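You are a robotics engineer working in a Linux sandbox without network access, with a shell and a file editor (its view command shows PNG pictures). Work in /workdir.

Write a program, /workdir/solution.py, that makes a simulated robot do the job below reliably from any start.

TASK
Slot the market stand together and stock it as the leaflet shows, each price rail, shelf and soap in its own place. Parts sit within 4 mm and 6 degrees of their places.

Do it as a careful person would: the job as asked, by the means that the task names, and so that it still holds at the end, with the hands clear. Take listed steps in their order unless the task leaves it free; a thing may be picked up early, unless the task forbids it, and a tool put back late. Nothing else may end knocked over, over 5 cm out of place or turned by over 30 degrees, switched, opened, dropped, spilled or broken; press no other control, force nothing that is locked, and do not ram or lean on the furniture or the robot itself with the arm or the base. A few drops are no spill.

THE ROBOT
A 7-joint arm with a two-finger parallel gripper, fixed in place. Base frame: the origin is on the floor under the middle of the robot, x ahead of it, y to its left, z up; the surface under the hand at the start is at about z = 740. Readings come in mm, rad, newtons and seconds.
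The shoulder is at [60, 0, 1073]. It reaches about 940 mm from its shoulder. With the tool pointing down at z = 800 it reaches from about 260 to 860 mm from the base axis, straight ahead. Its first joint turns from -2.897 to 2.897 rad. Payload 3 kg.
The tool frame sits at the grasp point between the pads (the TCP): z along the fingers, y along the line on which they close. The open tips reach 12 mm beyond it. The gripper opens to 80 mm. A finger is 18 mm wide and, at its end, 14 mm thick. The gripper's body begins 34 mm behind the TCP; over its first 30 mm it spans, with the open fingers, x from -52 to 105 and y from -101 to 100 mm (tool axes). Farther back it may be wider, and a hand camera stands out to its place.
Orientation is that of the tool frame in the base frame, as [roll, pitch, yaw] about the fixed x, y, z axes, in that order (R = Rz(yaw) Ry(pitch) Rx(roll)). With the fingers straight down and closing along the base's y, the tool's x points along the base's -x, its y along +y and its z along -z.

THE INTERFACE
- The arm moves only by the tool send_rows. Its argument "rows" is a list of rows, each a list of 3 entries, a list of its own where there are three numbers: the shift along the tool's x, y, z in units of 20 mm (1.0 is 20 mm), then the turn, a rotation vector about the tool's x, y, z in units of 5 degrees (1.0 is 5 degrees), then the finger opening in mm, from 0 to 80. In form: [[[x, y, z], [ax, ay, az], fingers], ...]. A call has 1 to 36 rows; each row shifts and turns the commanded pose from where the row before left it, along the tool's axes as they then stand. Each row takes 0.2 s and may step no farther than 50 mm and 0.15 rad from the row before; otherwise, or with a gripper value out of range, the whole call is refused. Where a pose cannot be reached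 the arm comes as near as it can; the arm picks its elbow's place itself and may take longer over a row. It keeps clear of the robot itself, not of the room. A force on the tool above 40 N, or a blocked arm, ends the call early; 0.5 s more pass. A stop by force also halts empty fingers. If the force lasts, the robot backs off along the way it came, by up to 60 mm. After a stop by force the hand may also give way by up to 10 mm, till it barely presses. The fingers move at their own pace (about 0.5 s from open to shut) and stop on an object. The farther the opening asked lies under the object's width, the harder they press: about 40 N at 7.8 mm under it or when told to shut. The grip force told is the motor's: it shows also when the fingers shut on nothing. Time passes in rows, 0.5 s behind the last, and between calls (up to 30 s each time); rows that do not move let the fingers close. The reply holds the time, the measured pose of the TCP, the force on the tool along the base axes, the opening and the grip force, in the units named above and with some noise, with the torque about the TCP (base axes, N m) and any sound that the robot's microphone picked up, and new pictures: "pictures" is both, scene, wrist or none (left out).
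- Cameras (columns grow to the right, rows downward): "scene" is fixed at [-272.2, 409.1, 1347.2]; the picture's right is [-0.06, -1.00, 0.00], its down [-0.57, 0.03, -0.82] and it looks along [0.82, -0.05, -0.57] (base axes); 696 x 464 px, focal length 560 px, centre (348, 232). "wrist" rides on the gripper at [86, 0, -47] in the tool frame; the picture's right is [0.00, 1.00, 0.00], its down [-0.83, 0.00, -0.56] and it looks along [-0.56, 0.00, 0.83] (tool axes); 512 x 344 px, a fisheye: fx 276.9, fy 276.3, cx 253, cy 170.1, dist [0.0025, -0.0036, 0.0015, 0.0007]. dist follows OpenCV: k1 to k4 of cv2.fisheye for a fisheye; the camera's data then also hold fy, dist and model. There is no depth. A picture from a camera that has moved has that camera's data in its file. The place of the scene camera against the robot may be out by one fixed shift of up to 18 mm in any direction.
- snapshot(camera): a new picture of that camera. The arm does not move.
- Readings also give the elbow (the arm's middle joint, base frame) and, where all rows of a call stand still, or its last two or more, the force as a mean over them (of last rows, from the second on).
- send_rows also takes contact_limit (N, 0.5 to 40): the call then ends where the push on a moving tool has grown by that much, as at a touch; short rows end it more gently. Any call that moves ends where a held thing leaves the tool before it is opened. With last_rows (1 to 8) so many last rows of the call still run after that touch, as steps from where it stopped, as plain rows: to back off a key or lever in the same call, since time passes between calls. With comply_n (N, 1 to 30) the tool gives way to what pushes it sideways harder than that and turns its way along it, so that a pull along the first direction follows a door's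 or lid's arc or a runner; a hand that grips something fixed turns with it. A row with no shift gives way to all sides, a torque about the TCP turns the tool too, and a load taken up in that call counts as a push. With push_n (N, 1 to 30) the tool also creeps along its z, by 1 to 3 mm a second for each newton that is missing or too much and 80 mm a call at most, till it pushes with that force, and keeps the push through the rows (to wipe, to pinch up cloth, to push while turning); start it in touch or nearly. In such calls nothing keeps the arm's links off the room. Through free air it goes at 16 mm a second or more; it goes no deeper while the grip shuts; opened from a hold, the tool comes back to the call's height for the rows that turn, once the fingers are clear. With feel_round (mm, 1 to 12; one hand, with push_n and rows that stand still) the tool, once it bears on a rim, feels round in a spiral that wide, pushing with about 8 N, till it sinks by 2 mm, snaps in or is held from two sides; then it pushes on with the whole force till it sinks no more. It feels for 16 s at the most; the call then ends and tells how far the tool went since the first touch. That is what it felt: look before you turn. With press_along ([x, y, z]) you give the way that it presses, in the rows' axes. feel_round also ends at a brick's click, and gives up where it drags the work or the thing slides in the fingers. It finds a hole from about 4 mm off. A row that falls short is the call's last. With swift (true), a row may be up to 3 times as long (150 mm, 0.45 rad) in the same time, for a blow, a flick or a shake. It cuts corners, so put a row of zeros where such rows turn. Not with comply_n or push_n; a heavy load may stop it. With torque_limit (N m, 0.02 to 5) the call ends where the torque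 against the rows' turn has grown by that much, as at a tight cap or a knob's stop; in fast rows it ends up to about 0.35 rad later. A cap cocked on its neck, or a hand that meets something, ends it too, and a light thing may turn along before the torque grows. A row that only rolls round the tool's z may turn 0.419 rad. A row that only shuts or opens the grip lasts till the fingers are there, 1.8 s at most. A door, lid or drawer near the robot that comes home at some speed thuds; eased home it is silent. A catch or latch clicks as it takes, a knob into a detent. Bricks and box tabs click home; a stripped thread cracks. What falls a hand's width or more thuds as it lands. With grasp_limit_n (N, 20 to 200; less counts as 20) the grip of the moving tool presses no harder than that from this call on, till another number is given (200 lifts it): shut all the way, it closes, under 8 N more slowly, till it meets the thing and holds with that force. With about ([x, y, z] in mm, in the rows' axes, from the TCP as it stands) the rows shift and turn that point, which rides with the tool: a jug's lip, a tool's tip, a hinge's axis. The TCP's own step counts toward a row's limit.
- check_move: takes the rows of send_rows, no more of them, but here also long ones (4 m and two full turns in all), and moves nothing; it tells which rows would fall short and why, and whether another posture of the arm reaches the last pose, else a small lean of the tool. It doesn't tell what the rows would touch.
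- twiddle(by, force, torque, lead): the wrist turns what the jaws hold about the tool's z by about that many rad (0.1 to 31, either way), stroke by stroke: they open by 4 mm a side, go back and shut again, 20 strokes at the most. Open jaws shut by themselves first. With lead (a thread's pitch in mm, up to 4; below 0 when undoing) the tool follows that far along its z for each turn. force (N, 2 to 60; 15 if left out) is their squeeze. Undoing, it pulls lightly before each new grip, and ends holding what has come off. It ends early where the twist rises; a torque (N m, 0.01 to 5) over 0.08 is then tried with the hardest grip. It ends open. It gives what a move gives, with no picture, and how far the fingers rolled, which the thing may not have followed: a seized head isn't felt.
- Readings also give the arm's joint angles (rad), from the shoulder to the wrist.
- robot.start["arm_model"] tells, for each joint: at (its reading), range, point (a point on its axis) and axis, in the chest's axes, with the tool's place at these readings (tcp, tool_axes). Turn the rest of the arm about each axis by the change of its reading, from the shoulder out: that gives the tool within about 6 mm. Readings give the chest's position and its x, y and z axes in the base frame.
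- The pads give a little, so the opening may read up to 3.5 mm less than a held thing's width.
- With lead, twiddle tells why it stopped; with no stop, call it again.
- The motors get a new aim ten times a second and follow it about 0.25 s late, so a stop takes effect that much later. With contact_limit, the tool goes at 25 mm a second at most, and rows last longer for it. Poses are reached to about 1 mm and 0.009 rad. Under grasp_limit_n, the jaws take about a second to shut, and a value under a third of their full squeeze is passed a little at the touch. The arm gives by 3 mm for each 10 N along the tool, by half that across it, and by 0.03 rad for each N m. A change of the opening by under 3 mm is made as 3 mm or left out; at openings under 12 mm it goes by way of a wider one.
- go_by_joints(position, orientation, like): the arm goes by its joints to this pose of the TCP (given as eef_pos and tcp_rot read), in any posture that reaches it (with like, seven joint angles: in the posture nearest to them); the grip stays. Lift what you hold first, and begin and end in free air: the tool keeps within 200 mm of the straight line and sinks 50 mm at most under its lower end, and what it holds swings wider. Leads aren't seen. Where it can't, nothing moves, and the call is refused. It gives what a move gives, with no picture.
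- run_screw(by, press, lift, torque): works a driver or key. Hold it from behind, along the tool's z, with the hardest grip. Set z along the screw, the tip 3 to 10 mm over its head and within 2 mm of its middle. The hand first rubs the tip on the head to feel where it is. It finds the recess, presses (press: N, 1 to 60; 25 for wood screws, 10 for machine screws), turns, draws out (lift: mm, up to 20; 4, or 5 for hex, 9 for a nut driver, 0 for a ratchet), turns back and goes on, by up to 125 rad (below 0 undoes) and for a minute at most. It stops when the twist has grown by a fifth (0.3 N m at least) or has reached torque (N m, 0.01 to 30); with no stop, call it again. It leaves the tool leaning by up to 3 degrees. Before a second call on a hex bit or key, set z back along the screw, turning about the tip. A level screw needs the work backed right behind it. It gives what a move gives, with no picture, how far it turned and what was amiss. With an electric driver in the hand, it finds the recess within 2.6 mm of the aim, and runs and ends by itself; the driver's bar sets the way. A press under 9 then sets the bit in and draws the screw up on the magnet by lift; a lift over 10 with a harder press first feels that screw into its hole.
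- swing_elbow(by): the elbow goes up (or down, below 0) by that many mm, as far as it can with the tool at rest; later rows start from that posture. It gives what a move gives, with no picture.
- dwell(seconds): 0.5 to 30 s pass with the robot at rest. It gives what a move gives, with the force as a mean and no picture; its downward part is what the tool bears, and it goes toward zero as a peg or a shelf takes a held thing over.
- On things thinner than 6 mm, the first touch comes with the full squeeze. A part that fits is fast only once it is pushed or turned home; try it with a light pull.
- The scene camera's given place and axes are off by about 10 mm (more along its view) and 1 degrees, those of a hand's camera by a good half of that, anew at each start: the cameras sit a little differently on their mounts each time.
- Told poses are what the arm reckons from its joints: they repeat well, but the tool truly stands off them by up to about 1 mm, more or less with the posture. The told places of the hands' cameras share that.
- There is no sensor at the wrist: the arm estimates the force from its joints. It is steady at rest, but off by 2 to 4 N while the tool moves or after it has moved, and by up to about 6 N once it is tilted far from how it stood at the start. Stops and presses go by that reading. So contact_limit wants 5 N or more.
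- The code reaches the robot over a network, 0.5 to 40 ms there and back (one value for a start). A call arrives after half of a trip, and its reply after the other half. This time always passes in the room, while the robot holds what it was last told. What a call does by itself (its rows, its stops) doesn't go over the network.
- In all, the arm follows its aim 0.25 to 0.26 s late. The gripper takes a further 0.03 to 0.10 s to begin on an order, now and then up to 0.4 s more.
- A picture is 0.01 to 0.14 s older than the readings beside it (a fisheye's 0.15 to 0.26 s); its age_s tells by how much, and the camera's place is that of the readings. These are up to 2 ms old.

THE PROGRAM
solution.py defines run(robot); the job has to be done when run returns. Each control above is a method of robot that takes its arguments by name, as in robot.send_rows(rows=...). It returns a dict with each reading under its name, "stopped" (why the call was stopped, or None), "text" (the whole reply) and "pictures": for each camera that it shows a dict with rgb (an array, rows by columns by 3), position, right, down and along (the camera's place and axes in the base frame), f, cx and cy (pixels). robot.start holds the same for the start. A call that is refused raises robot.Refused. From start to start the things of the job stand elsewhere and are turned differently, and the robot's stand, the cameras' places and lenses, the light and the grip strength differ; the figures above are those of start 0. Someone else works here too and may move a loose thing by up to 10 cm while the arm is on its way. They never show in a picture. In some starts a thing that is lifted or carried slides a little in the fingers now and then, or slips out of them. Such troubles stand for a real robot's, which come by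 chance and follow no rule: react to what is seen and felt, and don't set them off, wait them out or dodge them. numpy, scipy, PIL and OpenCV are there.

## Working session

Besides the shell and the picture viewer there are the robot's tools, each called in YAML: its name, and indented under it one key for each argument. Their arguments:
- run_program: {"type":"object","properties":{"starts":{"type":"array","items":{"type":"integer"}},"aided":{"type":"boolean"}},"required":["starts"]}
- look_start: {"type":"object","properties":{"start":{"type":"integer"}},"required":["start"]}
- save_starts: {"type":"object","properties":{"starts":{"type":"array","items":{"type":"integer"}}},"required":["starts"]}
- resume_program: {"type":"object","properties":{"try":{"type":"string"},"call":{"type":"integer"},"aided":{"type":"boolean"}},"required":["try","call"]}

Start 0 reads:
time_s: 0.0
eef_pos: [355.9, 431.9, 1019.6]
tcp_rot: [-3.141, 0.0, 3.141]
force: [0.0, 0.0, 0.0]
torque: [0.0, 0.0, 0.0]
opening: 80.1
finger_force: 0.1
joint angles: [0.969, -0.012, 0.0, 2.225, 0.0, 0.93, 0.97]
elbow: [104.0, 65.0, 1389.9]
chest position: [-0.0, -0.0, 1072.9]
chest axes: [[1.0, 0.0, 0.0], [0.0, 1.0, 0.0], [0.0, 0.0, 1.0]]
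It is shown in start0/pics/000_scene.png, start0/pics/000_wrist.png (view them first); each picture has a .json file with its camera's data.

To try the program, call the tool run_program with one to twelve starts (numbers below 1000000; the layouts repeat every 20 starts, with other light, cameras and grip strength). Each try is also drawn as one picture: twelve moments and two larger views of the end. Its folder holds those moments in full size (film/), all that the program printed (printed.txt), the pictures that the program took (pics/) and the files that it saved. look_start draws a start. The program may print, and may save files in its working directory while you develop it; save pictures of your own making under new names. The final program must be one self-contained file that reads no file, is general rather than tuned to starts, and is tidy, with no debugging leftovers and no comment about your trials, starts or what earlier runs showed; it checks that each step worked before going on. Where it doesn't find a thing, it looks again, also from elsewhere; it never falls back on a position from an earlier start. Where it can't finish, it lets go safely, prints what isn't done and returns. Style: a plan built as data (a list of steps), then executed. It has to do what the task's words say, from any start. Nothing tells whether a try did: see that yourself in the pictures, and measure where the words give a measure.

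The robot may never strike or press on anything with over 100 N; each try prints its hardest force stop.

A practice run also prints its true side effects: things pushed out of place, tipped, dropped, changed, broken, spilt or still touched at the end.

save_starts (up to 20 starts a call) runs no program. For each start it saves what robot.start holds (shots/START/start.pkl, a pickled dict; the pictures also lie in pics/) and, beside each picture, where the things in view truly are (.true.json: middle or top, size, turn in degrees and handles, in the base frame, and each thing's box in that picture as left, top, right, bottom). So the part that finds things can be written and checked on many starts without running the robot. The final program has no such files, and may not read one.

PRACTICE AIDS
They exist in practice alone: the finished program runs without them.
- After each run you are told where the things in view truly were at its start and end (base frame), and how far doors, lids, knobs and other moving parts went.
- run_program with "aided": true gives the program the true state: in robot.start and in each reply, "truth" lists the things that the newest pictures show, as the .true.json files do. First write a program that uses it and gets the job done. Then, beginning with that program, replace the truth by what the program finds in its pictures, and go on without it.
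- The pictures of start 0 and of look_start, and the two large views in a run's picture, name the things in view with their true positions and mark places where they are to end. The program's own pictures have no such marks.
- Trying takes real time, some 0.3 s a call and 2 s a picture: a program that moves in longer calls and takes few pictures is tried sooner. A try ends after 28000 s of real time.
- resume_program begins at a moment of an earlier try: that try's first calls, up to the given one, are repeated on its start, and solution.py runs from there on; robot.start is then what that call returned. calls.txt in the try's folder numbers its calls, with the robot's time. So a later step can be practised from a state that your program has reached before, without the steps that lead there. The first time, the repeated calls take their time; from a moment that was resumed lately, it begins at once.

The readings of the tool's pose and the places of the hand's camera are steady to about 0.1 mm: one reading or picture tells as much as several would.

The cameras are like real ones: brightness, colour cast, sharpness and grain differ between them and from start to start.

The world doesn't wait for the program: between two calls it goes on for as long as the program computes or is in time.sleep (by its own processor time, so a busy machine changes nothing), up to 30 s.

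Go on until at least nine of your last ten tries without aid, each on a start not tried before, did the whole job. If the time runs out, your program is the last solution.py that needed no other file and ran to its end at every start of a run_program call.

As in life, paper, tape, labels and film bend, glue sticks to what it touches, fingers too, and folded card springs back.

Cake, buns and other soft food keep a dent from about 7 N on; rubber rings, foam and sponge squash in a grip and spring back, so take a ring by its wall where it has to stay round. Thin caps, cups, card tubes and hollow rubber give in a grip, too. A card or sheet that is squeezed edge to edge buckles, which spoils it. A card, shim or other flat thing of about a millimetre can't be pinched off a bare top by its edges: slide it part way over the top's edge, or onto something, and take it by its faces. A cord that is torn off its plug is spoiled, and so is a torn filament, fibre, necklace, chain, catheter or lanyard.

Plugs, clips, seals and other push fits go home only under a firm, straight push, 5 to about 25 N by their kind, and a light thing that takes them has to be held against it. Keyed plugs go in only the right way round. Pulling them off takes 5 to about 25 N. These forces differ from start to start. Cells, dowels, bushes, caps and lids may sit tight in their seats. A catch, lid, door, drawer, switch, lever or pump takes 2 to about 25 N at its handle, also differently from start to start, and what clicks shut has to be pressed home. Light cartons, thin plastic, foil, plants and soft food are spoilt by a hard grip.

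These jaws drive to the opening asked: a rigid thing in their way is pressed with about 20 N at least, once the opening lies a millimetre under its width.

```bash
cd /workdir; ls -laR . | head -50; cat start0/pics/*.json; nproc; python3 -c "import cv2, scipy, numpy; print(cv2.__version__, scipy.__version__, numpy.__version__)"
```

```text
.:
total 16
drwxr-xr-x  4 agent agent 4096 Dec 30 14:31 .
drwxr-xr-x 22 root  root  4096 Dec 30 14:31 ..
drwxr-xr-x  2 agent agent 4096 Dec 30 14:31 pics
drwxr-xr-x  3 agent agent 4096 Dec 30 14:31 start0

./pics:
total 8
drwxr-xr-x 2 agent agent 4096 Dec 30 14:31 .
drwxr-xr-x 4 agent agent 4096 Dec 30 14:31 ..

./start0:
total 12
drwxr-xr-x 3 agent agent 4096 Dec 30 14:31 .
drwxr-xr-x 4 agent agent 4096 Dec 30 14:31 ..
drwxr-xr-x 2 agent agent 4096 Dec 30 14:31 pics

./start0/pics:
total 708
drwxr-xr-x 2 agent agent   4096 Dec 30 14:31 .
drwxr-xr-x 3 agent agent   4096 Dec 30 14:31 ..
-rw-r--r-- 1 agent agent    198 Jan  1  1970 000_scene.json
-rw-r--r-- 1 agent agent 449482 Jan  1  1970 000_scene.png
-rw-r--r-- 1 agent agent    266 Jan  1  1970 000_wrist.json
-rw-r--r-- 1 agent agent 255803 Jan  1  1970 000_wrist.png
{"position": [-272.2, 409.1, 1347.2], "right": [-0.0589, -0.9983, 0.0], "down": [-0.5673, 0.0335, -0.8228], "along": [0.8214, -0.0485, -0.5683], "f": 560.5, "cx": 348.0, "cy": 232.0, "age_s": 0.039}{"position": [269.5, 432.2, 1067.9], "right": [0.0007, 1.0, -0.0009], "down": [0.827, -0.0, 0.5622], "along": [0.5622, -0.0012, -0.827], "f": 276.9, "cx": 253.0, "cy": 170.1, "fy": 276.3, "dist": [0.0025, -0.0036, 0.0015, 0.0007], "model": "fisheye", "age_s": 0.225}2
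4.12.0 1.16.1 2.3.5
```

View /workdir/start0/pics/000_scene.png

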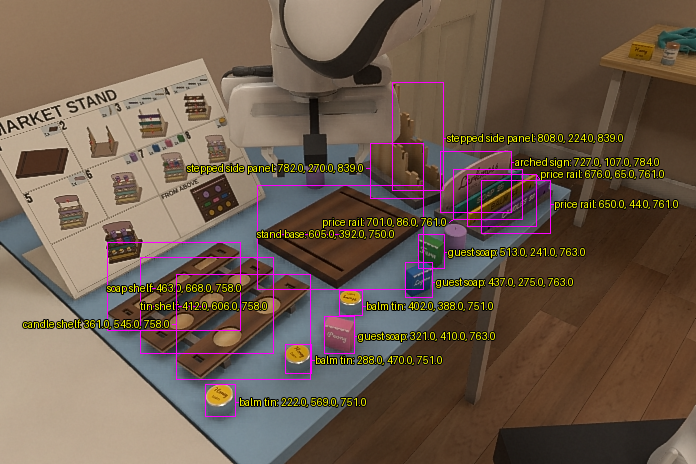

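View /workdir/start0/pics/000_wrist.png

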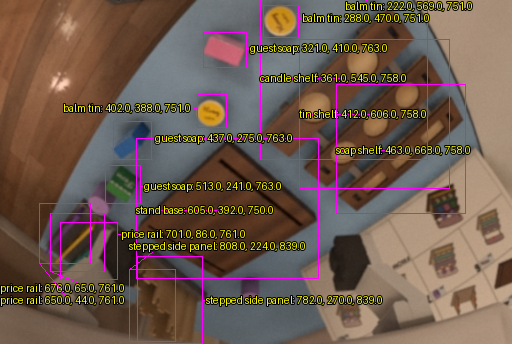

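save_starts:
  starts: [0,1,2,3,4,5,6,7,8,9,10,11,12,13,14,15,16,17,18,19]

```text
shots/0: start.pkl, pics/000_scene.true.json, pics/000_wrist.true.json
shots/1: start.pkl, pics/000_scene.true.json, pics/000_wrist.true.json
shots/2: start.pkl, pics/000_scene.true.json, pics/000_wrist.true.json
shots/3: start.pkl, pics/000_scene.true.json, pics/000_wrist.true.json
shots/4: start.pkl, pics/000_scene.true.json, pics/000_wrist.true.json
shots/5: start.pkl, pics/000_scene.true.json, pics/000_wrist.true.json
shots/6: start.pkl, pics/000_scene.true.json, pics/000_wrist.true.json
shots/7: start.pkl, pics/000_scene.true.json, pics/000_wrist.true.json
shots/8: start.pkl, pics/000_scene.true.json, pics/000_wrist.true.json
shots/9: start.pkl, pics/000_scene.true.json, pics/000_wrist.true.json
shots/10: start.pkl, pics/000_scene.true.json, pics/000_wrist.true.json
shots/11: start.pkl, pics/000_scene.true.json, pics/000_wrist.true.json
shots/12: start.pkl, pics/000_scene.true.json, pics/000_wrist.true.json
shots/13: start.pkl, pics/000_scene.true.json, pics/000_wrist.true.json
shots/14: start.pkl, pics/000_scene.true.json, pics/000_wrist.true.json
shots/15: start.pkl, pics/000_scene.true.json, pics/000_wrist.true.json
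shots/16: start.pkl, pics/000_scene.true.json, pics/000_wrist.true.json
shots/17: start.pkl, pics/000_scene.true.json, pics/000_wrist.true.json
shots/18: start.pkl, pics/000_scene.true.json, pics/000_wrist.true.json
shots/19: start.pkl, pics/000_scene.true.json, pics/000_wrist.true.json
```

```bash
cd /workdir; ls -R shots/0; cat shots/0/pics/000_scene.true.json; echo; python3 -c "
import pickle
s=pickle.load(open('shots/0/start.pkl','rb'))
for k,v in s.items():
    if k=='pictures':
        for c,p in v.items(): print(c,{a:(b if a!='rgb' else b.shape) for a,b in p.items()})
    else: print(k,v)
"
```

```text
shots/0:
pics
start.pkl

shots/0/pics:
000_scene.json
000_scene.png
000_scene.true.json
000_wrist.json
000_wrist.png
000_wrist.true.json
{"time_s": 0.0, "things": [{"name": "stand base", "centre": [605.0, 392.0, 750.0], "size": [244.0, 200.0, 20.0], "yaw": -45.0, "tilt": 0, "foot_top_z": [740.0, 760.0], "box": [257, 185, 423, 289]}, {"name": "stepped side panel", "centre": [782.0, 270.0, 839.0], "size": [6.0, 180.0, 191.0], "yaw": -61.0, "tilt": 0, "foot_top_z": [744.0, 935.0], "box": [370, 143, 423, 198]}, {"name": "stepped side panel", "centre": [808.0, 224.0, 839.0], "size": [6.0, 180.0, 191.0], "yaw": -61.0, "tilt": 0, "foot_top_z": [744.0, 935.0], "box": [392, 82, 443, 190]}, {"name": "price rail", "centre": [676.0, 65.0, 761.0], "size": [224.0, 6.0, 34.0], "yaw": -51.0, "tilt": 0, "foot_top_z": [744.0, 778.0], "box": [467, 174, 536, 226]}, {"name": "price rail", "centre": [701.0, 86.0, 761.0], "size": [224.0, 6.0, 34.0], "yaw": -51.0, "tilt": 0, "foot_top_z": [744.0, 778.0], "box": [453, 169, 522, 219]}, {"name": "price rail", "centre": [650.0, 44.0, 761.0], "size": [224.0, 6.0, 34.0], "yaw": -51.0, "tilt": 0, "foot_top_z": [744.0, 778.0], "box": [481, 180,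 550, 233]}, {"name": "arched sign", "centre": [727.0, 107.0, 784.0], "size": [224.0, 6.0, 80.0], "yaw": -51.0, "tilt": 0, "foot_top_z": [744.0, 824.0], "box": [440, 151, 511, 212]}, {"name": "tin shelf", "centre": [412.0, 606.0, 758.0], "size": [230.0, 50.0, 9.0], "yaw": -40.0, "tilt": 0, "foot_top_z": [754.0, 763.0], "box": [140, 257, 273, 353]}, {"name": "soap shelf", "centre": [463.0, 668.0, 758.0], "size": [230.0, 50.0, 9.0], "yaw": -40.0, "tilt": 0, "foot_top_z": [754.0, 763.0], "box": [107, 242, 240, 330]}, {"name": "candle shelf", "centre": [361.0, 545.0, 758.0], "size": [230.0, 50.0, 9.0], "yaw": -40.0, "tilt": 0, "foot_top_z": [754.0, 763.0], "box": [176, 274, 310, 379]}, {"name": "balm tin", "centre": [222.0, 569.0, 751.0], "size": [36.0, 36.0, 22.0], "yaw": -122.0, "tilt": 0, "foot_top_z": [740.0, 762.0], "box": [205, 384, 235, 416]}, {"name": "guest soap", "centre": [513.0, 241.0, 763.0], "size": [40.0, 20.0, 46.0], "yaw": 46.0, "tilt": 0, "foot_top_z": [740.0, 786.0], "box": [418, 234, 444, 268]}, {"name": "balm tin", "centre": [288.0, 470.0, 751.0], "size": [36.0, 36.0, 22.0], "yaw": -145.0, "tilt": 0, "foot_top_z": [740.0, 762.0], "box": [285, 344, 311, 373]}, {"name": "guest soap", "centre": [321.0, 410.0, 763.0], "size": [40.0, 20.0, 46.0], "yaw": -113.0, "tilt": 0, "foot_top_z": [740.0, 786.0], "box": [324, 316, 354, 353]}, {"name": "balm tin", "centre": [402.0, 388.0, 751.0], "size": [36.0, 36.0, 22.0], "yaw": 75.0, "tilt": 0, "foot_top_z": [740.0, 762.0], "box": [339, 290, 362, 315]}, {"name": "guest soap", "centre": [437.0, 275.0, 763.0], "size": [40.0, 20.0, 46.0], "yaw": 119.0, "tilt": 0, "foot_top_z": [740.0, 786.0], "box": [405, 262, 432, 297]}]}
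stopped None
text time_s: 0.0
eef_pos: [355.9, 431.9, 1019.6]
tcp_rot: [-3.141, 0.0, 3.141]
force: [0.0, 0.0, 0.0]
torque: [0.0, 0.0, 0.0]
opening: 80.1
finger_force: 0.1
joint angles: [0.969, -0.012, 0.0, 2.225, 0.0, 0.93, 0.97]
elbow: [104.0, 65.0, 1389.9]
chest position: [-0.0, -0.0, 1072.9]
chest axes: [[1.0, 0.0, 0.0], [0.0, 1.0, 0.0], [0.0, 0.0, 1.0]]
time_s 0.0
eef_pos [355.9, 431.9, 1019.6]
tcp_rot [-3.141, 0.0, 3.141]
force [0.0, 0.0, 0.0]
torque [0.0, 0.0, 0.0]
opening 80.1
finger_force 0.1
joint angles [0.969, -0.012, 0.0, 2.225, 0.0, 0.93, 0.97]
elbow [104.0, 65.0, 1389.9]
chest position [-0.0, -0.0, 1072.9]
chest axes [[1.0, 0.0, 0.0], [0.0, 1.0, 0.0], [0.0, 0.0, 1.0]]
scene {'position': array([-272.2,  409.1, 1347.2]), 'right': array([-0.0589, -0.9983,  0.    ]), 'down': array([-0.5673,  0.0335, -0.8228]), 'along': array([ 0.8214, -0.0485, -0.5683]), 'f': 560.5, 'cx': 348.0, 'cy': 232.0, 'age_s': 0.039, 'rgb': (464, 696, 3)}
wrist {'position': array([ 269.5,  432.2, 1067.9]), 'right': array([ 7.e-04,  1.e+00, -9.e-04]), 'down': array([ 0.827 , -0.    ,  0.5622]), 'along': array([ 0.5622, -0.0012, -0.827 ]), 'f': 276.9, 'cx': 253.0, 'cy': 170.1, 'fy': 276.3, 'dist': array([ 0.0025, -0.0036,  0.0015,  0.0007]), 'model': 'fisheye', 'age_s': 0.225, 'rgb': (344, 512, 3)}
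arm_model {'at': [0.96936, -0.01292, 0.0007, 2.2246, -0.00035, 0.92956, 0.9704], 'range': [[-2.86234, 2.86234], [-1.72788, 1.72788], [-2.86234, 2.86234], [0.10472, 3.03687], [-2.86234, 2.86234], [-0.57596, 3.12414], [-3.64774, 2.07694]], 'point': [[60.0, 0.0, 0.0], [60.0, 0.0, 0.0], [57.7, -3.4, 316.0], [104.3, 64.7, 317.0], [306.2, 359.3, 153.6], [306.2, 359.3, 153.6], [356.0, 431.9, 46.6]], 'axis': [[0.0, 0.0, 1.0], [-0.8245, 0.5658, 0.0], [-0.0073, -0.0107, 0.9999], [-0.8249, 0.5653, 0.0], [0.4532, 0.6612, -0.5978], [-0.825, 0.5652, -0.0002], [0.0004, 0.0002, -1.0]], 'slides': [False, False, False, False, False, False, False], 'tcp': [356.0, 431.9, -53.4], 'tool_axes': [[-1.0, 0.0003, -0.0004], [0.0003, 1.0, 0.0002], [0.0004, 0.0002, -1.0]]}
```

```bash
cd /workdir; mkdir -p v; python3 -c "
import cv2,numpy as np
im=cv2.imread('shots/0/pics/000_scene.png')
cv2.imwrite('v/a.png',cv2.resize(im,None,fx=2.4,fy=2.4,interpolation=cv2.INTER_CUBIC))
cv2.imwrite('v/b.png',cv2.resize(im[40:310,0:290],None,fx=5,fy=5,interpolation=cv2.INTER_CUBIC))
for k in range(0,20,4):
    ims=[cv2.imread(f'shots/{i}/pics/000_scene.png') for i in range(k,k+4)]
    cv2.imwrite(f'v/m{k}.png',cv2.resize(np.vstack([np.hstack(ims[:2]),np.hstack(ims[2:])]),None,fx=1.3,fy=1.3,interpolation=cv2.INTER_CUBIC))
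"
```

```text
(no output)
```

View /workdir/v/a.png

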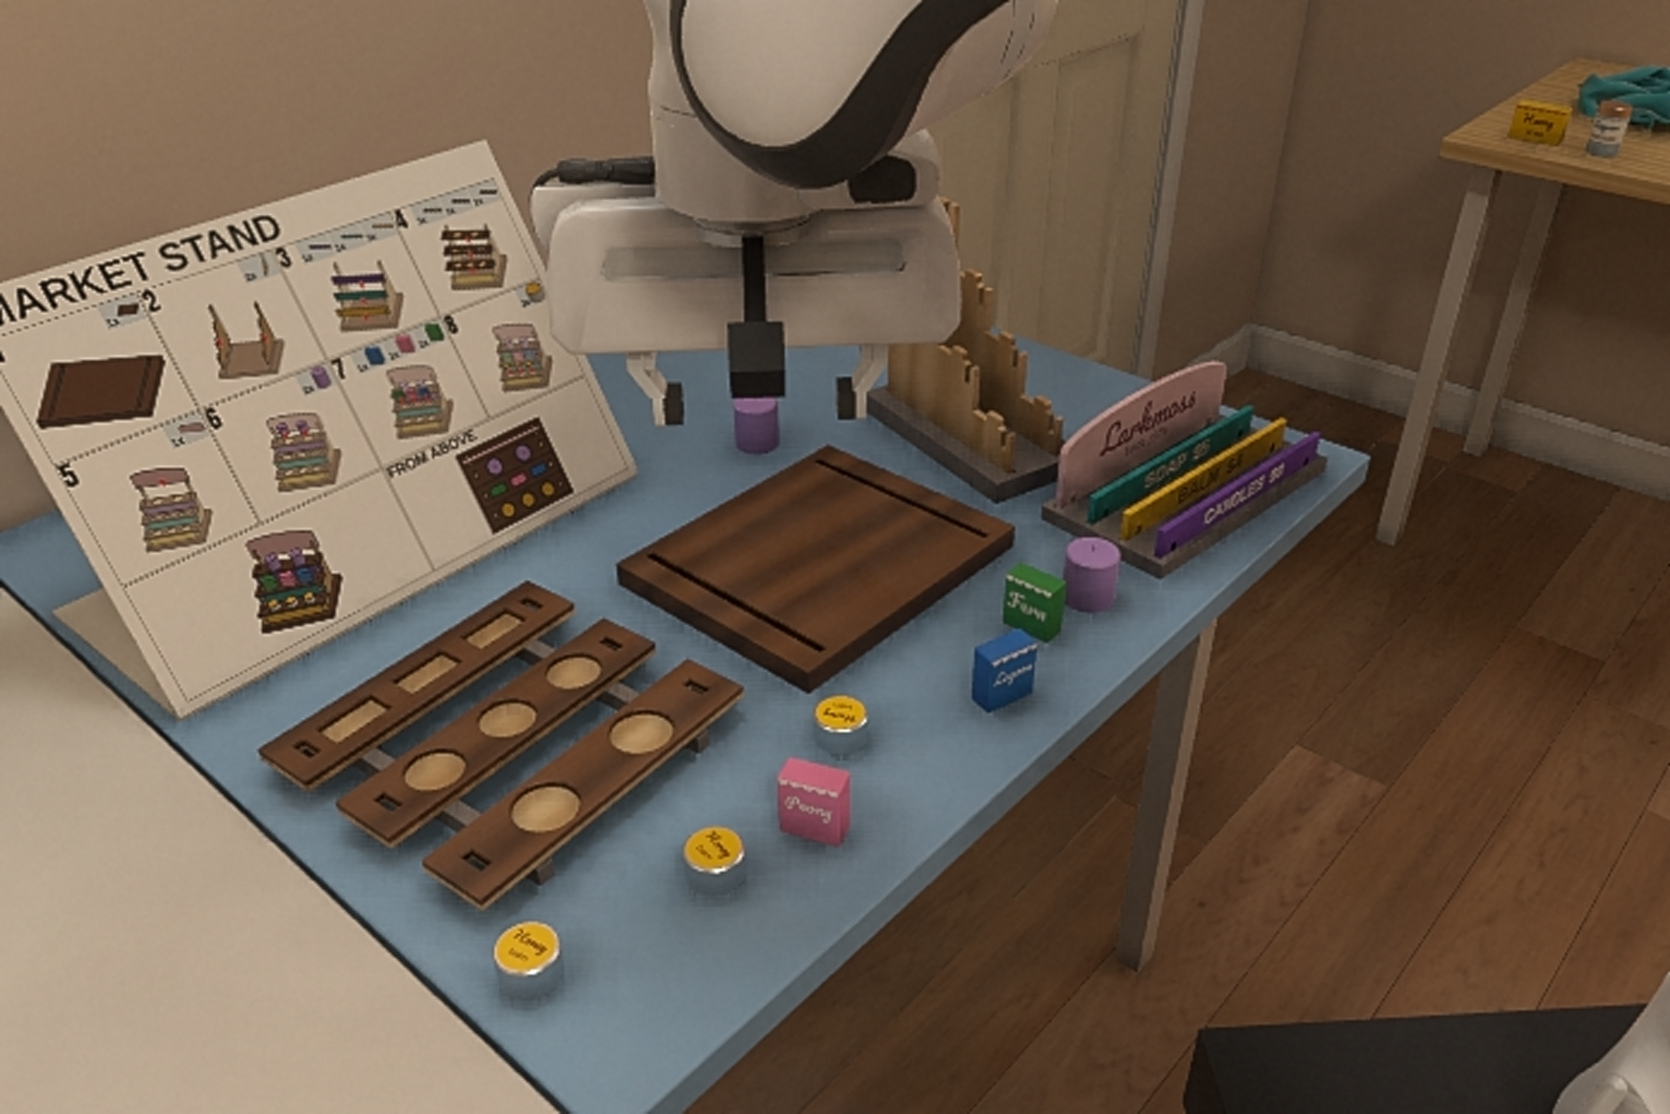

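View /workdir/v/b.png

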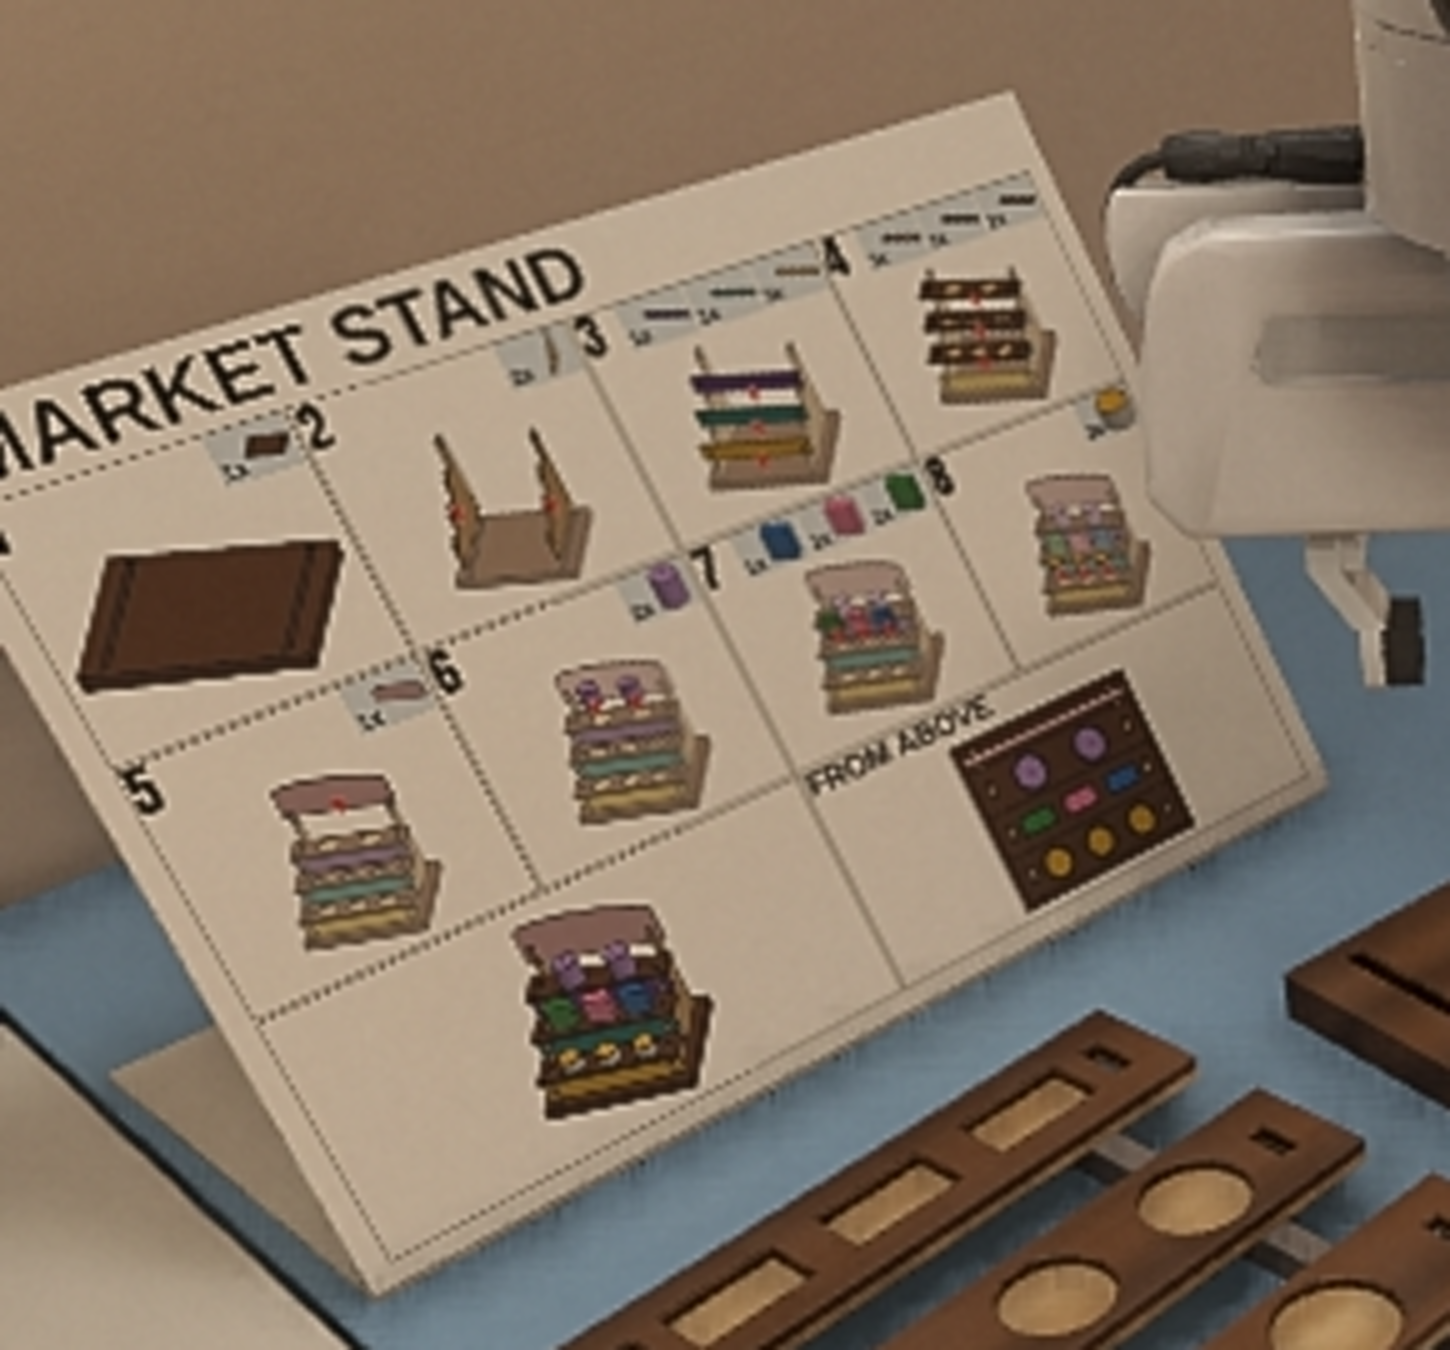

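View /workdir/v/m0.png

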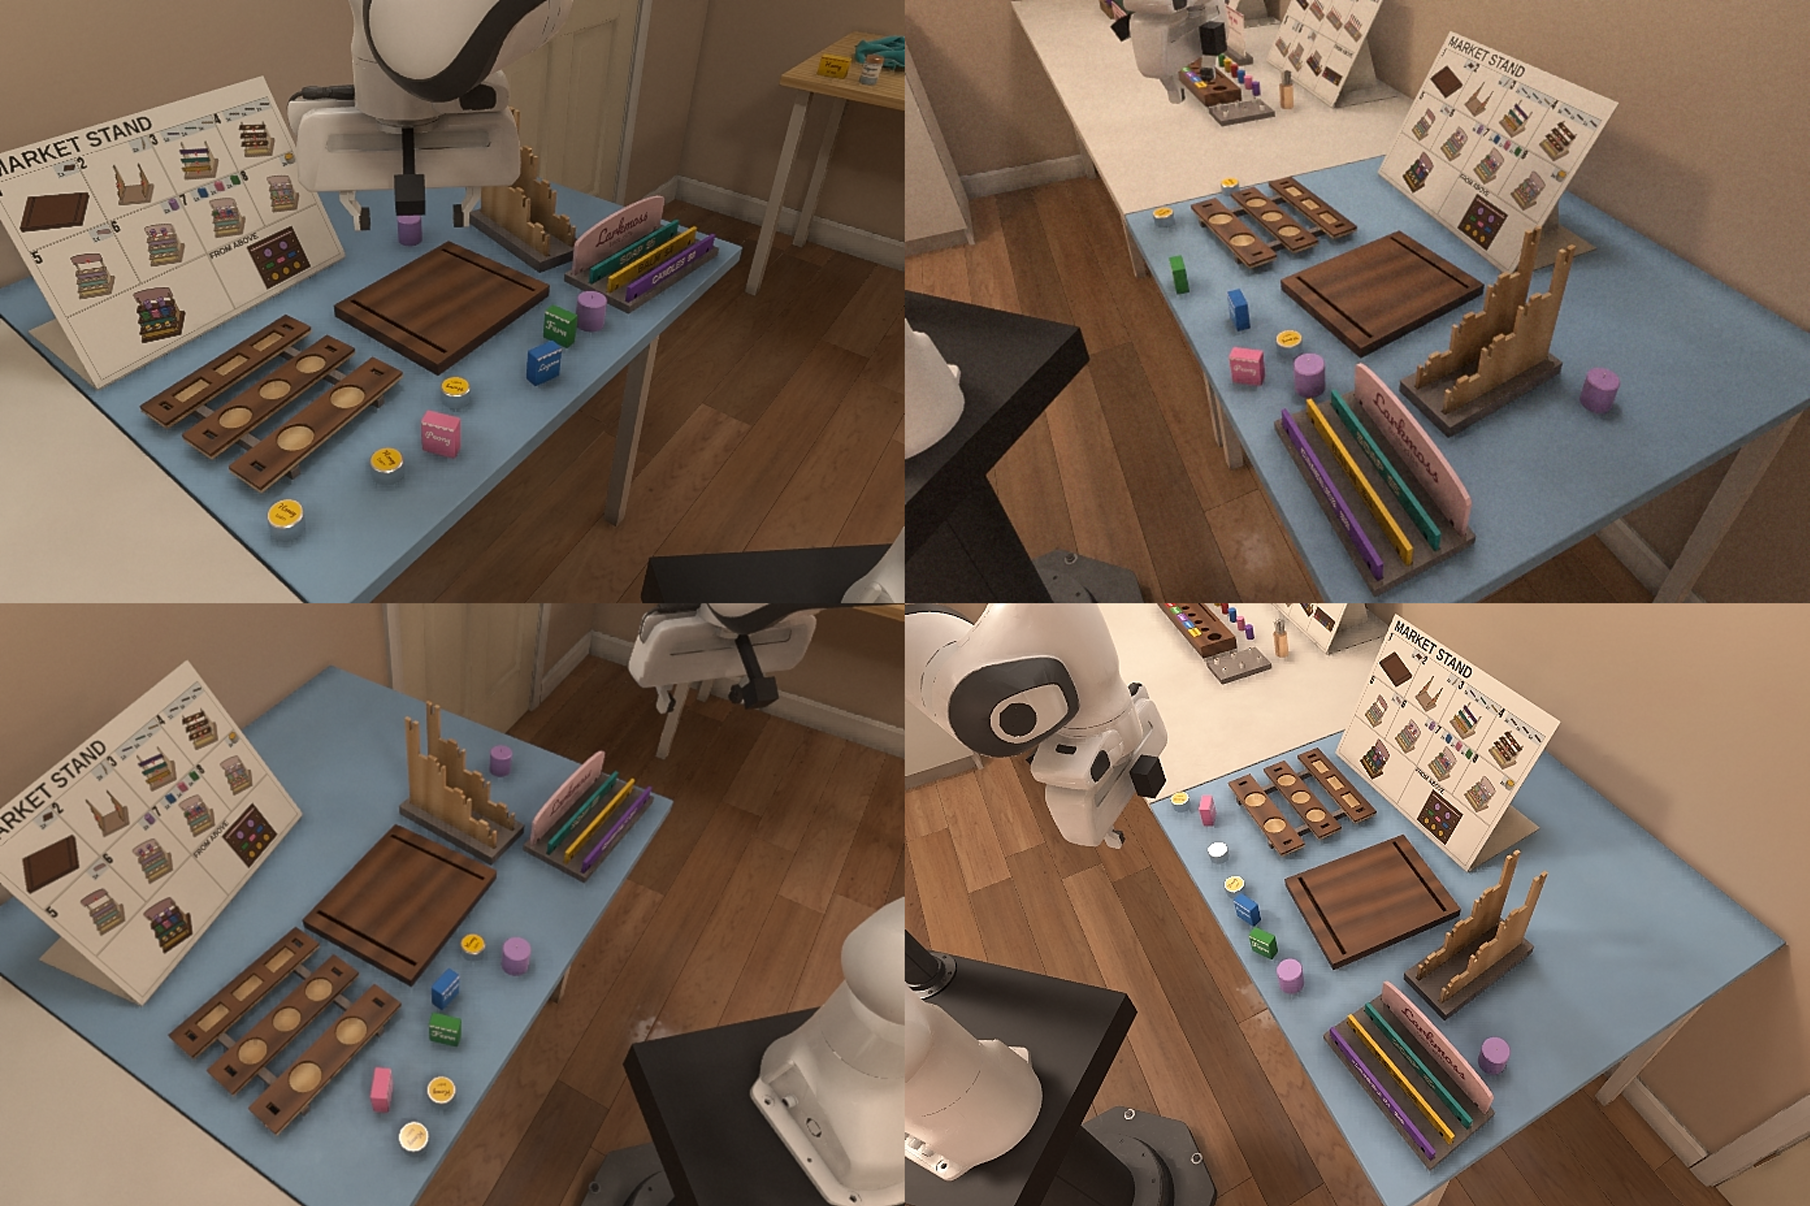

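View /workdir/v/m4.png

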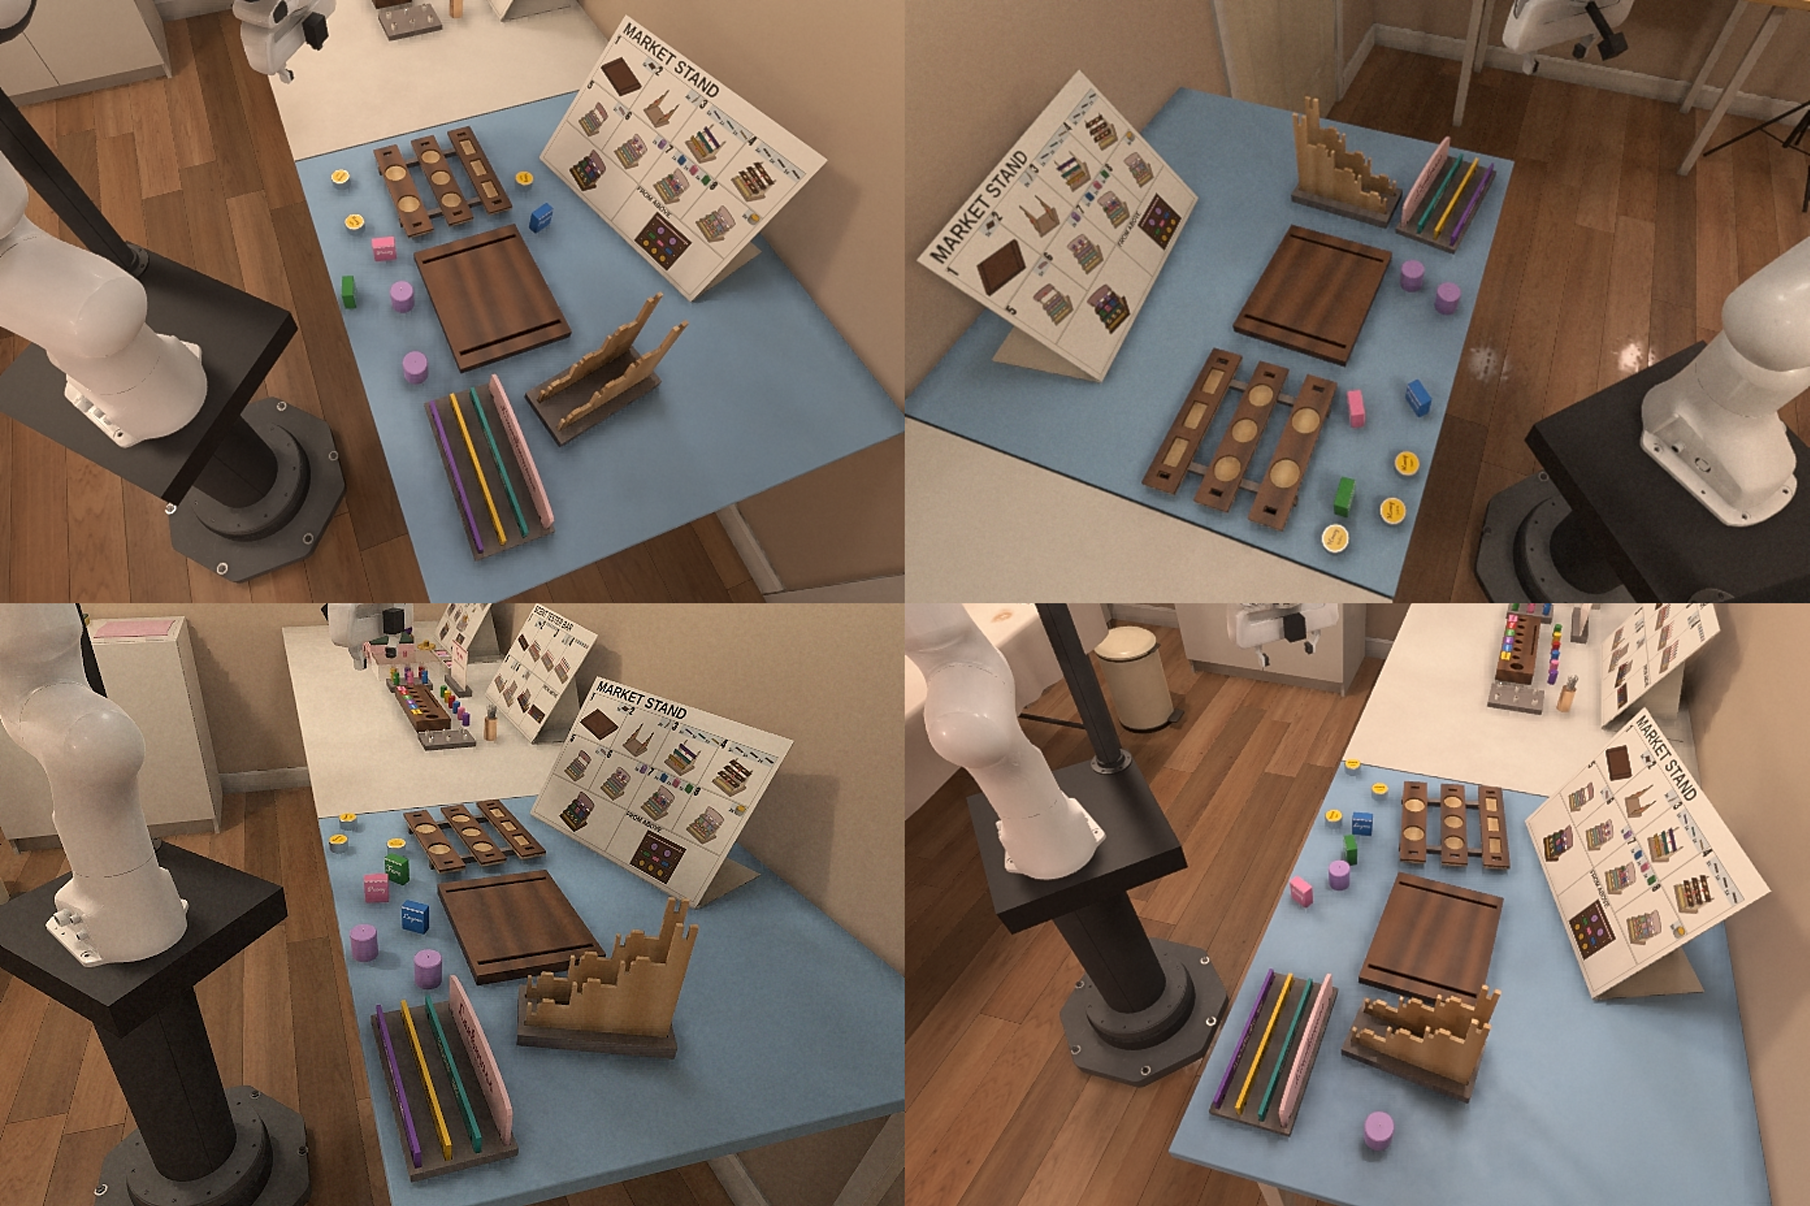

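```bash
cd /workdir; python3 -c "
import json,pickle
for i in range(20):
    s=pickle.load(open(f'shots/{i}/start.pkl','rb'))
    T={}
    for c in ('scene','wrist'):
        for t in json.load(open(f'shots/{i}/pics/000_{c}.true.json'))['things']:
            T[(t['name'],tuple(t['centre']))]=t
    print(i,s['eef_pos'],s['tcp_rot'],s['chest position'],s['pictures']['scene']['position'])
    print('   ','; '.join(f\"{n.split()[0][:5]}{n.split()[-1][:2]} {int(c[0])},{int(c[1])},{int(c[2])} {int(t['yaw'])}\" for (n,c),t in sorted(T.items())))
"
```

```text
0 [355.9, 431.9, 1019.6] [-3.141, 0.0, 3.141] [-0.0, -0.0, 1072.9] [-272.2  409.1 1347.2]
    archesi 727,107,784 -51; balmti 222,569,751 -122; balmti 288,470,751 -145; balmti 402,388,751 75; candlsh 361,545,758 -40; guestso 321,410,763 -113; guestso 437,275,763 119; guestso 513,241,763 46; pricera 650,44,761 -51; pricera 676,65,761 -51; pricera 701,86,761 -51; soapsh 463,668,758 -40; standba 605,392,750 -45; stepppa 782,270,839 -61; stepppa 808,224,839 -61; tinsh 412,606,758 -40
1 [260.0, 457.6, 1026.2] [-3.141, 0.0, 3.142] [0.0, 0.1, 1073.0] [ 728.9 -380.8 1355.3]
    archesi 663,111,784 -45; balmti 131,515,751 -102; balmti 195,658,751 -34; balmti 468,258,751 -133; candlsh 271,500,758 -39; guestso 253,348,763 -53; guestso 377,294,763 -49; guestso 437,189,763 -174; pricera 593,41,761 -45; pricera 616,65,761 -45; pricera 640,88,761 -45; soapsh 371,624,758 -39; standba 557,427,750 -126; stepppa 711,289,839 -39; stepppa 751,256,839 -39; tinsh 321,562,758 -39
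2 [431.2, 97.7, 1087.9] [-3.141, 0.0, -3.14] [0.1, 0.1, 1072.9] [-187.   539.1 1550.8]
    archesi 609,166,784 -49; balmti 92,526,751 127; balmti 143,482,751 82; balmti 354,393,751 -43; candlsh 223,616,758 -50; guestso 158,555,763 -17; guestso 224,461,763 -116; guestso 285,448,763 -50; pricera 533,102,761 -49; pricera 558,123,761 -49; pricera 583,145,761 -49; soapsh 346,718,758 -50; standba 469,479,750 -44; stepppa 606,372,839 -50; stepppa 639,332,839 -50; tinsh 284,667,758 -50
3 [224.1, 315.6, 1058.8] [3.14, 0.0, 3.14] [0.1, -0.2, 1073.1] [ 626.7 -167.3 1600. ]
    archesi 649,224,784 -39; balmti 78,635,751 -163; balmti 201,523,751 -160; balmti 260,453,751 82; candlsh 254,638,758 -45; guestso 146,614,763 -78; guestso 302,402,763 -24; guestso 351,343,763 -15; pricera 587,147,761 -39; pricera 607,172,761 -39; pricera 628,198,761 -39; soapsh 366,752,758 -45; standba 499,488,750 40; stepppa 664,409,839 -38; stepppa 705,377,839 -38; tinsh 310,695,758 -45
4 [43.1, 541.6, 992.8] [3.14, 0.0, 3.141] [0.1, 0.1, 1073.0] [ 614.3 -117.6 1628.5]
    archesi 611,149,784 -47; balmti 94,509,751 -89; balmti 175,423,751 -21; balmti 423,661,751 -56; candlsh 217,535,758 -45; guestso 245,284,763 -62; guestso 256,391,763 33; guestso 488,579,763 -115; pricera 540,81,761 -47; pricera 564,104,761 -47; pricera 588,126,761 -47; soapsh 330,648,758 -45; standba 463,392,750 -45; stepppa 663,313,839 -34; stepppa 706,283,839 -34; tinsh 274,592,758 -45
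5 [556.8, -13.7, 1067.3] [3.142, 0.0, -3.141] [-0.0, -0.1, 1072.9] [ -54.3  623.5 1572. ]
    archesi 664,119,784 -53; balmti 138,473,751 -26; balmti 140,558,751 -47; balmti 187,424,751 -25; candlsh 280,557,758 -44; guestso 182,525,763 138; guestso 268,360,763 3; guestso 294,453,763 163; pricera 585,59,761 -53; pricera 611,79,761 -53; pricera 638,99,761 -53; soapsh 390,673,758 -44; standba 533,413,750 -46; stepppa 705,282,839 -47; stepppa 740,244,839 -47; tinsh 335,615,758 -44
6 [166.2, 518.8, 1066.4] [-3.14, 0.002, -3.14] [0.0, 0.1, 1073.2] [ 886.  -435.1 1375.2]
    archesi 650,29,784 -44; balmti 122,454,751 127; balmti 162,372,751 96; balmti 264,418,751 -142; candlsh 312,471,758 -40; guestso 320,340,763 176; guestso 324,272,763 -146; guestso 425,237,763 -172; pricera 581,-43,761 -44; pricera 604,-19,761 -44; pricera 627,5,761 -44; soapsh 415,593,758 -40; standba 559,326,750 -45; stepppa 733,205,839 -66; stepppa 755,158,839 -66; tinsh 364,532,758 -40
7 [85.7, 512.1, 1029.0] [3.141, 0.003, 3.14] [-0.2, -0.1, 1073.1] [1023.9   95.9 1591.7]
    archesi 684,231,784 -46; balmti 127,629,751 70; balmti 228,637,751 69; balmti 254,511,751 141; candlsh 343,649,758 -35; guestso 306,548,763 -127; guestso 357,491,763 161; guestso 404,361,763 -163; pricera 613,162,761 -46; pricera 636,185,761 -46; pricera 660,208,761 -46; soapsh 435,780,758 -35; standba 602,519,750 -49; stepppa 738,394,839 -52; stepppa 770,353,839 -52; tinsh 389,715,758 -35
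8 [441.6, 126.6, 1032.6] [-3.142, 0.0, -3.14] [0.0, 0.1, 1073.0] [-331.7  438.1 1350. ]
    archesi 634,227,784 -43; balmti 67,622,751 139; balmti 168,556,751 9; balmti 436,746,751 141; candlsh 230,609,758 -43; guestso 232,486,763 -167; guestso 320,359,763 150; guestso 359,304,763 137; pricera 566,155,761 -43; pricera 589,179,761 -43; pricera 611,203,761 -43; soapsh 339,726,758 -43; standba 494,492,750 -48; stepppa 695,373,839 -46; stepppa 731,335,839 -46; tinsh 284,668,758 -43
9 [447.5, 157.1, 1034.1] [-3.141, 0.0, -3.14] [0.0, 0.0, 1073.2] [-197.4  401.  1638. ]
    archesi 603,121,784 -46; balmti 145,512,751 -123; balmti 162,391,751 -86; balmti 257,388,751 131; candlsh 217,544,758 -45; guestso 177,720,763 71; guestso 244,322,763 -57; guestso 417,163,763 -77; pricera 532,52,761 -46; pricera 555,75,761 -46; pricera 579,98,761 -46; soapsh 329,658,758 -45; standba 496,421,750 115; stepppa 669,266,839 -60; stepppa 694,221,839 -60; tinsh 273,601,758 -45
10 [429.5, 42.8, 1050.0] [3.141, -0.002, -3.141] [0.1, 0.0, 1073.0] [ 257.1  670.9 1398.4]
    archesi 644,-296,784 -94; balmti 535,251,751 152; balmti 556,383,751 38; balmti 613,311,751 -82; candlsh 710,287,758 -96; guestso 524,65,763 -68; guestso 576,176,763 103; guestso 595,244,763 -72; pricera 545,-290,761 -94; pricera 578,-292,761 -94; pricera 611,-294,761 -94; soapsh 869,270,758 -96; standba 765,-9,750 -91; stepppa 797,-235,839 -69; stepppa 815,-284,839 -69; tinsh 790,279,758 -96
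11 [355.2, 330.5, 1035.1] [3.141, 0.0, -3.141] [-0.1, -0.2, 1073.1] [ 377.4 -283.6 1392.3]
    archesi 631,234,784 -56; balmti 126,669,751 -167; balmti 144,522,751 27; balmti 199,575,751 -23; candlsh 263,670,758 -47; guestso 219,486,763 38; guestso 318,389,763 108; guestso 347,318,763 -62; pricera 549,178,761 -56; pricera 576,197,761 -56; pricera 604,215,761 -56; soapsh 381,778,758 -47; standba 497,524,750 -147; stepppa 694,447,839 -61; stepppa 719,401,839 -61; tinsh 322,724,758 -47
12 [392.9, 398.4, 1041.2] [-3.141, 0.0, 3.142] [-0.1, 0.1, 1073.1] [ 744.  -615.1 1776.3]
    archesi 623,63,784 -43; balmti 93,482,751 -152; balmti 212,355,751 -72; balmti 280,254,751 104; candlsh 224,469,758 -44; guestso 358,336,763 -97; guestso 379,255,763 -39; guestso 514,205,763 -45; pricera 555,-9,761 -43; pricera 578,15,761 -43; pricera 600,39,761 -43; soapsh 335,584,758 -44; standba 539,379,750 -39; stepppa 672,213,839 -43; stepppa 711,177,839 -43; tinsh 279,527,758 -44
13 [501.6, 220.9, 1079.7] [3.141, -0.002, 3.141] [0.1, -0.0, 1072.9] [-508.9  592.7 1682.2]
    archesi 717,228,784 -44; balmti 152,538,751 102; balmti 229,521,751 148; balmti 386,412,751 99; candlsh 285,600,758 -41; guestso 319,448,763 58; guestso 332,335,763 108; guestso 403,328,763 48; pricera 648,156,761 -44; pricera 671,180,761 -44; pricera 694,204,761 -44; soapsh 389,721,758 -41; standba 552,489,750 -50; stepppa 756,391,839 -26; stepppa 803,369,839 -26; tinsh 337,661,758 -41
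14 [491.4, 8.3, 981.1] [-3.142, 0.002, 3.141] [-0.1, 0.0, 1073.0] [-247.5  555.8 1436.1]
    archesi 638,145,784 -53; balmti 214,621,751 -143; balmti 224,524,751 -81; balmti 328,378,751 -61; candlsh 307,639,758 -49; guestso 263,406,763 -70; guestso 310,284,763 155; guestso 373,334,763 17; pricera 558,86,761 -53; pricera 585,106,761 -53; pricera 612,126,761 -53; soapsh 427,745,758 -49; standba 511,445,750 -52; stepppa 678,323,839 -54; stepppa 709,281,839 -54; tinsh 367,692,758 -49
15 [472.4, 107.2, 1029.6] [-3.142, -0.002, -3.141] [0.1, -0.1, 1073.0] [ -28.   934.4 1410.8]
    archesi 684,149,784 -45; balmti 202,524,751 -56; balmti 372,394,751 -104; balmti 476,370,751 175; candlsh 336,579,758 -42; guestso 269,744,763 114; guestso 305,424,763 111; guestso 421,443,763 -9; pricera 614,79,761 -45; pricera 637,102,761 -45; pricera 660,126,761 -45; soapsh 444,698,758 -42; standba 619,481,750 -44; stepppa 770,322,839 -72; stepppa 787,273,839 -72; tinsh 390,639,758 -42
16 [459.9, 95.0, 1029.4] [-3.142, 0.002, -3.141] [-0.1, -0.0, 1073.0] [ -96.1  586.8 1384. ]
    archesi 847,61,784 -53; balmti 301,413,751 -162; balmti 395,376,751 71; balmti 464,227,751 29; candlsh 435,507,758 -44; guestso 454,314,763 111; guestso 542,233,763 -84; guestso 622,182,763 -152; pricera 768,1,761 -53; pricera 794,21,761 -53; pricera 821,41,761 -53; soapsh 546,622,758 -44; standba 696,331,750 -46; stepppa 882,243,839 -49; stepppa 916,203,839 -49; tinsh 491,565,758 -44
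17 [388.6, 226.5, 1011.0] [-3.141, 0.0, 3.14] [-0.1, -0.0, 1072.9] [-398.5  484.4 1414.7]
    archesi 554,250,784 -40; balmti 21,580,751 123; balmti 54,635,751 -22; balmti 203,552,751 48; candlsh 212,694,758 -43; guestso 189,454,763 35; guestso 249,369,763 -48; guestso 330,333,763 -172; pricera 491,174,761 -40; pricera 512,199,761 -40; pricera 533,225,761 -40; soapsh 321,810,758 -43; standba 435,544,750 -129; stepppa 646,405,839 -41; stepppa 685,372,839 -41; tinsh 267,752,758 -43
18 [462.0, 76.6, 1083.6] [-3.142, -0.002, 3.14] [0.2, -0.0, 1072.9] [ 515.3  556.5 1397.8]
    archesi 635,-446,784 -89; balmti 550,14,751 -169; balmti 557,161,751 -81; balmti 630,75,751 -88; candlsh 720,116,758 -92; guestso 550,-101,763 -113; guestso 611,-39,763 60; guestso 629,167,763 -123; pricera 536,-447,761 -89; pricera 569,-447,761 -89; pricera 602,-447,761 -89; soapsh 880,111,758 -92; standba 783,-132,750 2; stepppa 775,-430,839 -118; stepppa 799,-384,839 -118; tinsh 800,113,758 -92
19 [473.1, 107.7, 1015.1] [3.142, 0.0, 3.141] [0.0, 0.1, 1073.1] [  17.3 1035.7 1530.4]
    archesi 686,258,784 -47; balmti 196,663,751 26; balmti 325,548,751 -28; balmti 330,443,751 24; candlsh 295,680,758 -41; guestso 267,504,763 -152; guestso 358,497,763 -36; guestso 387,386,763 161; pricera 614,190,761 -47; pricera 638,213,761 -47; pricera 662,236,761 -47; soapsh 400,800,758 -41; standba 540,526,750 -41; stepppa 738,451,839 -38; stepppa 779,419,839 -38; tinsh 347,740,758 -41
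```

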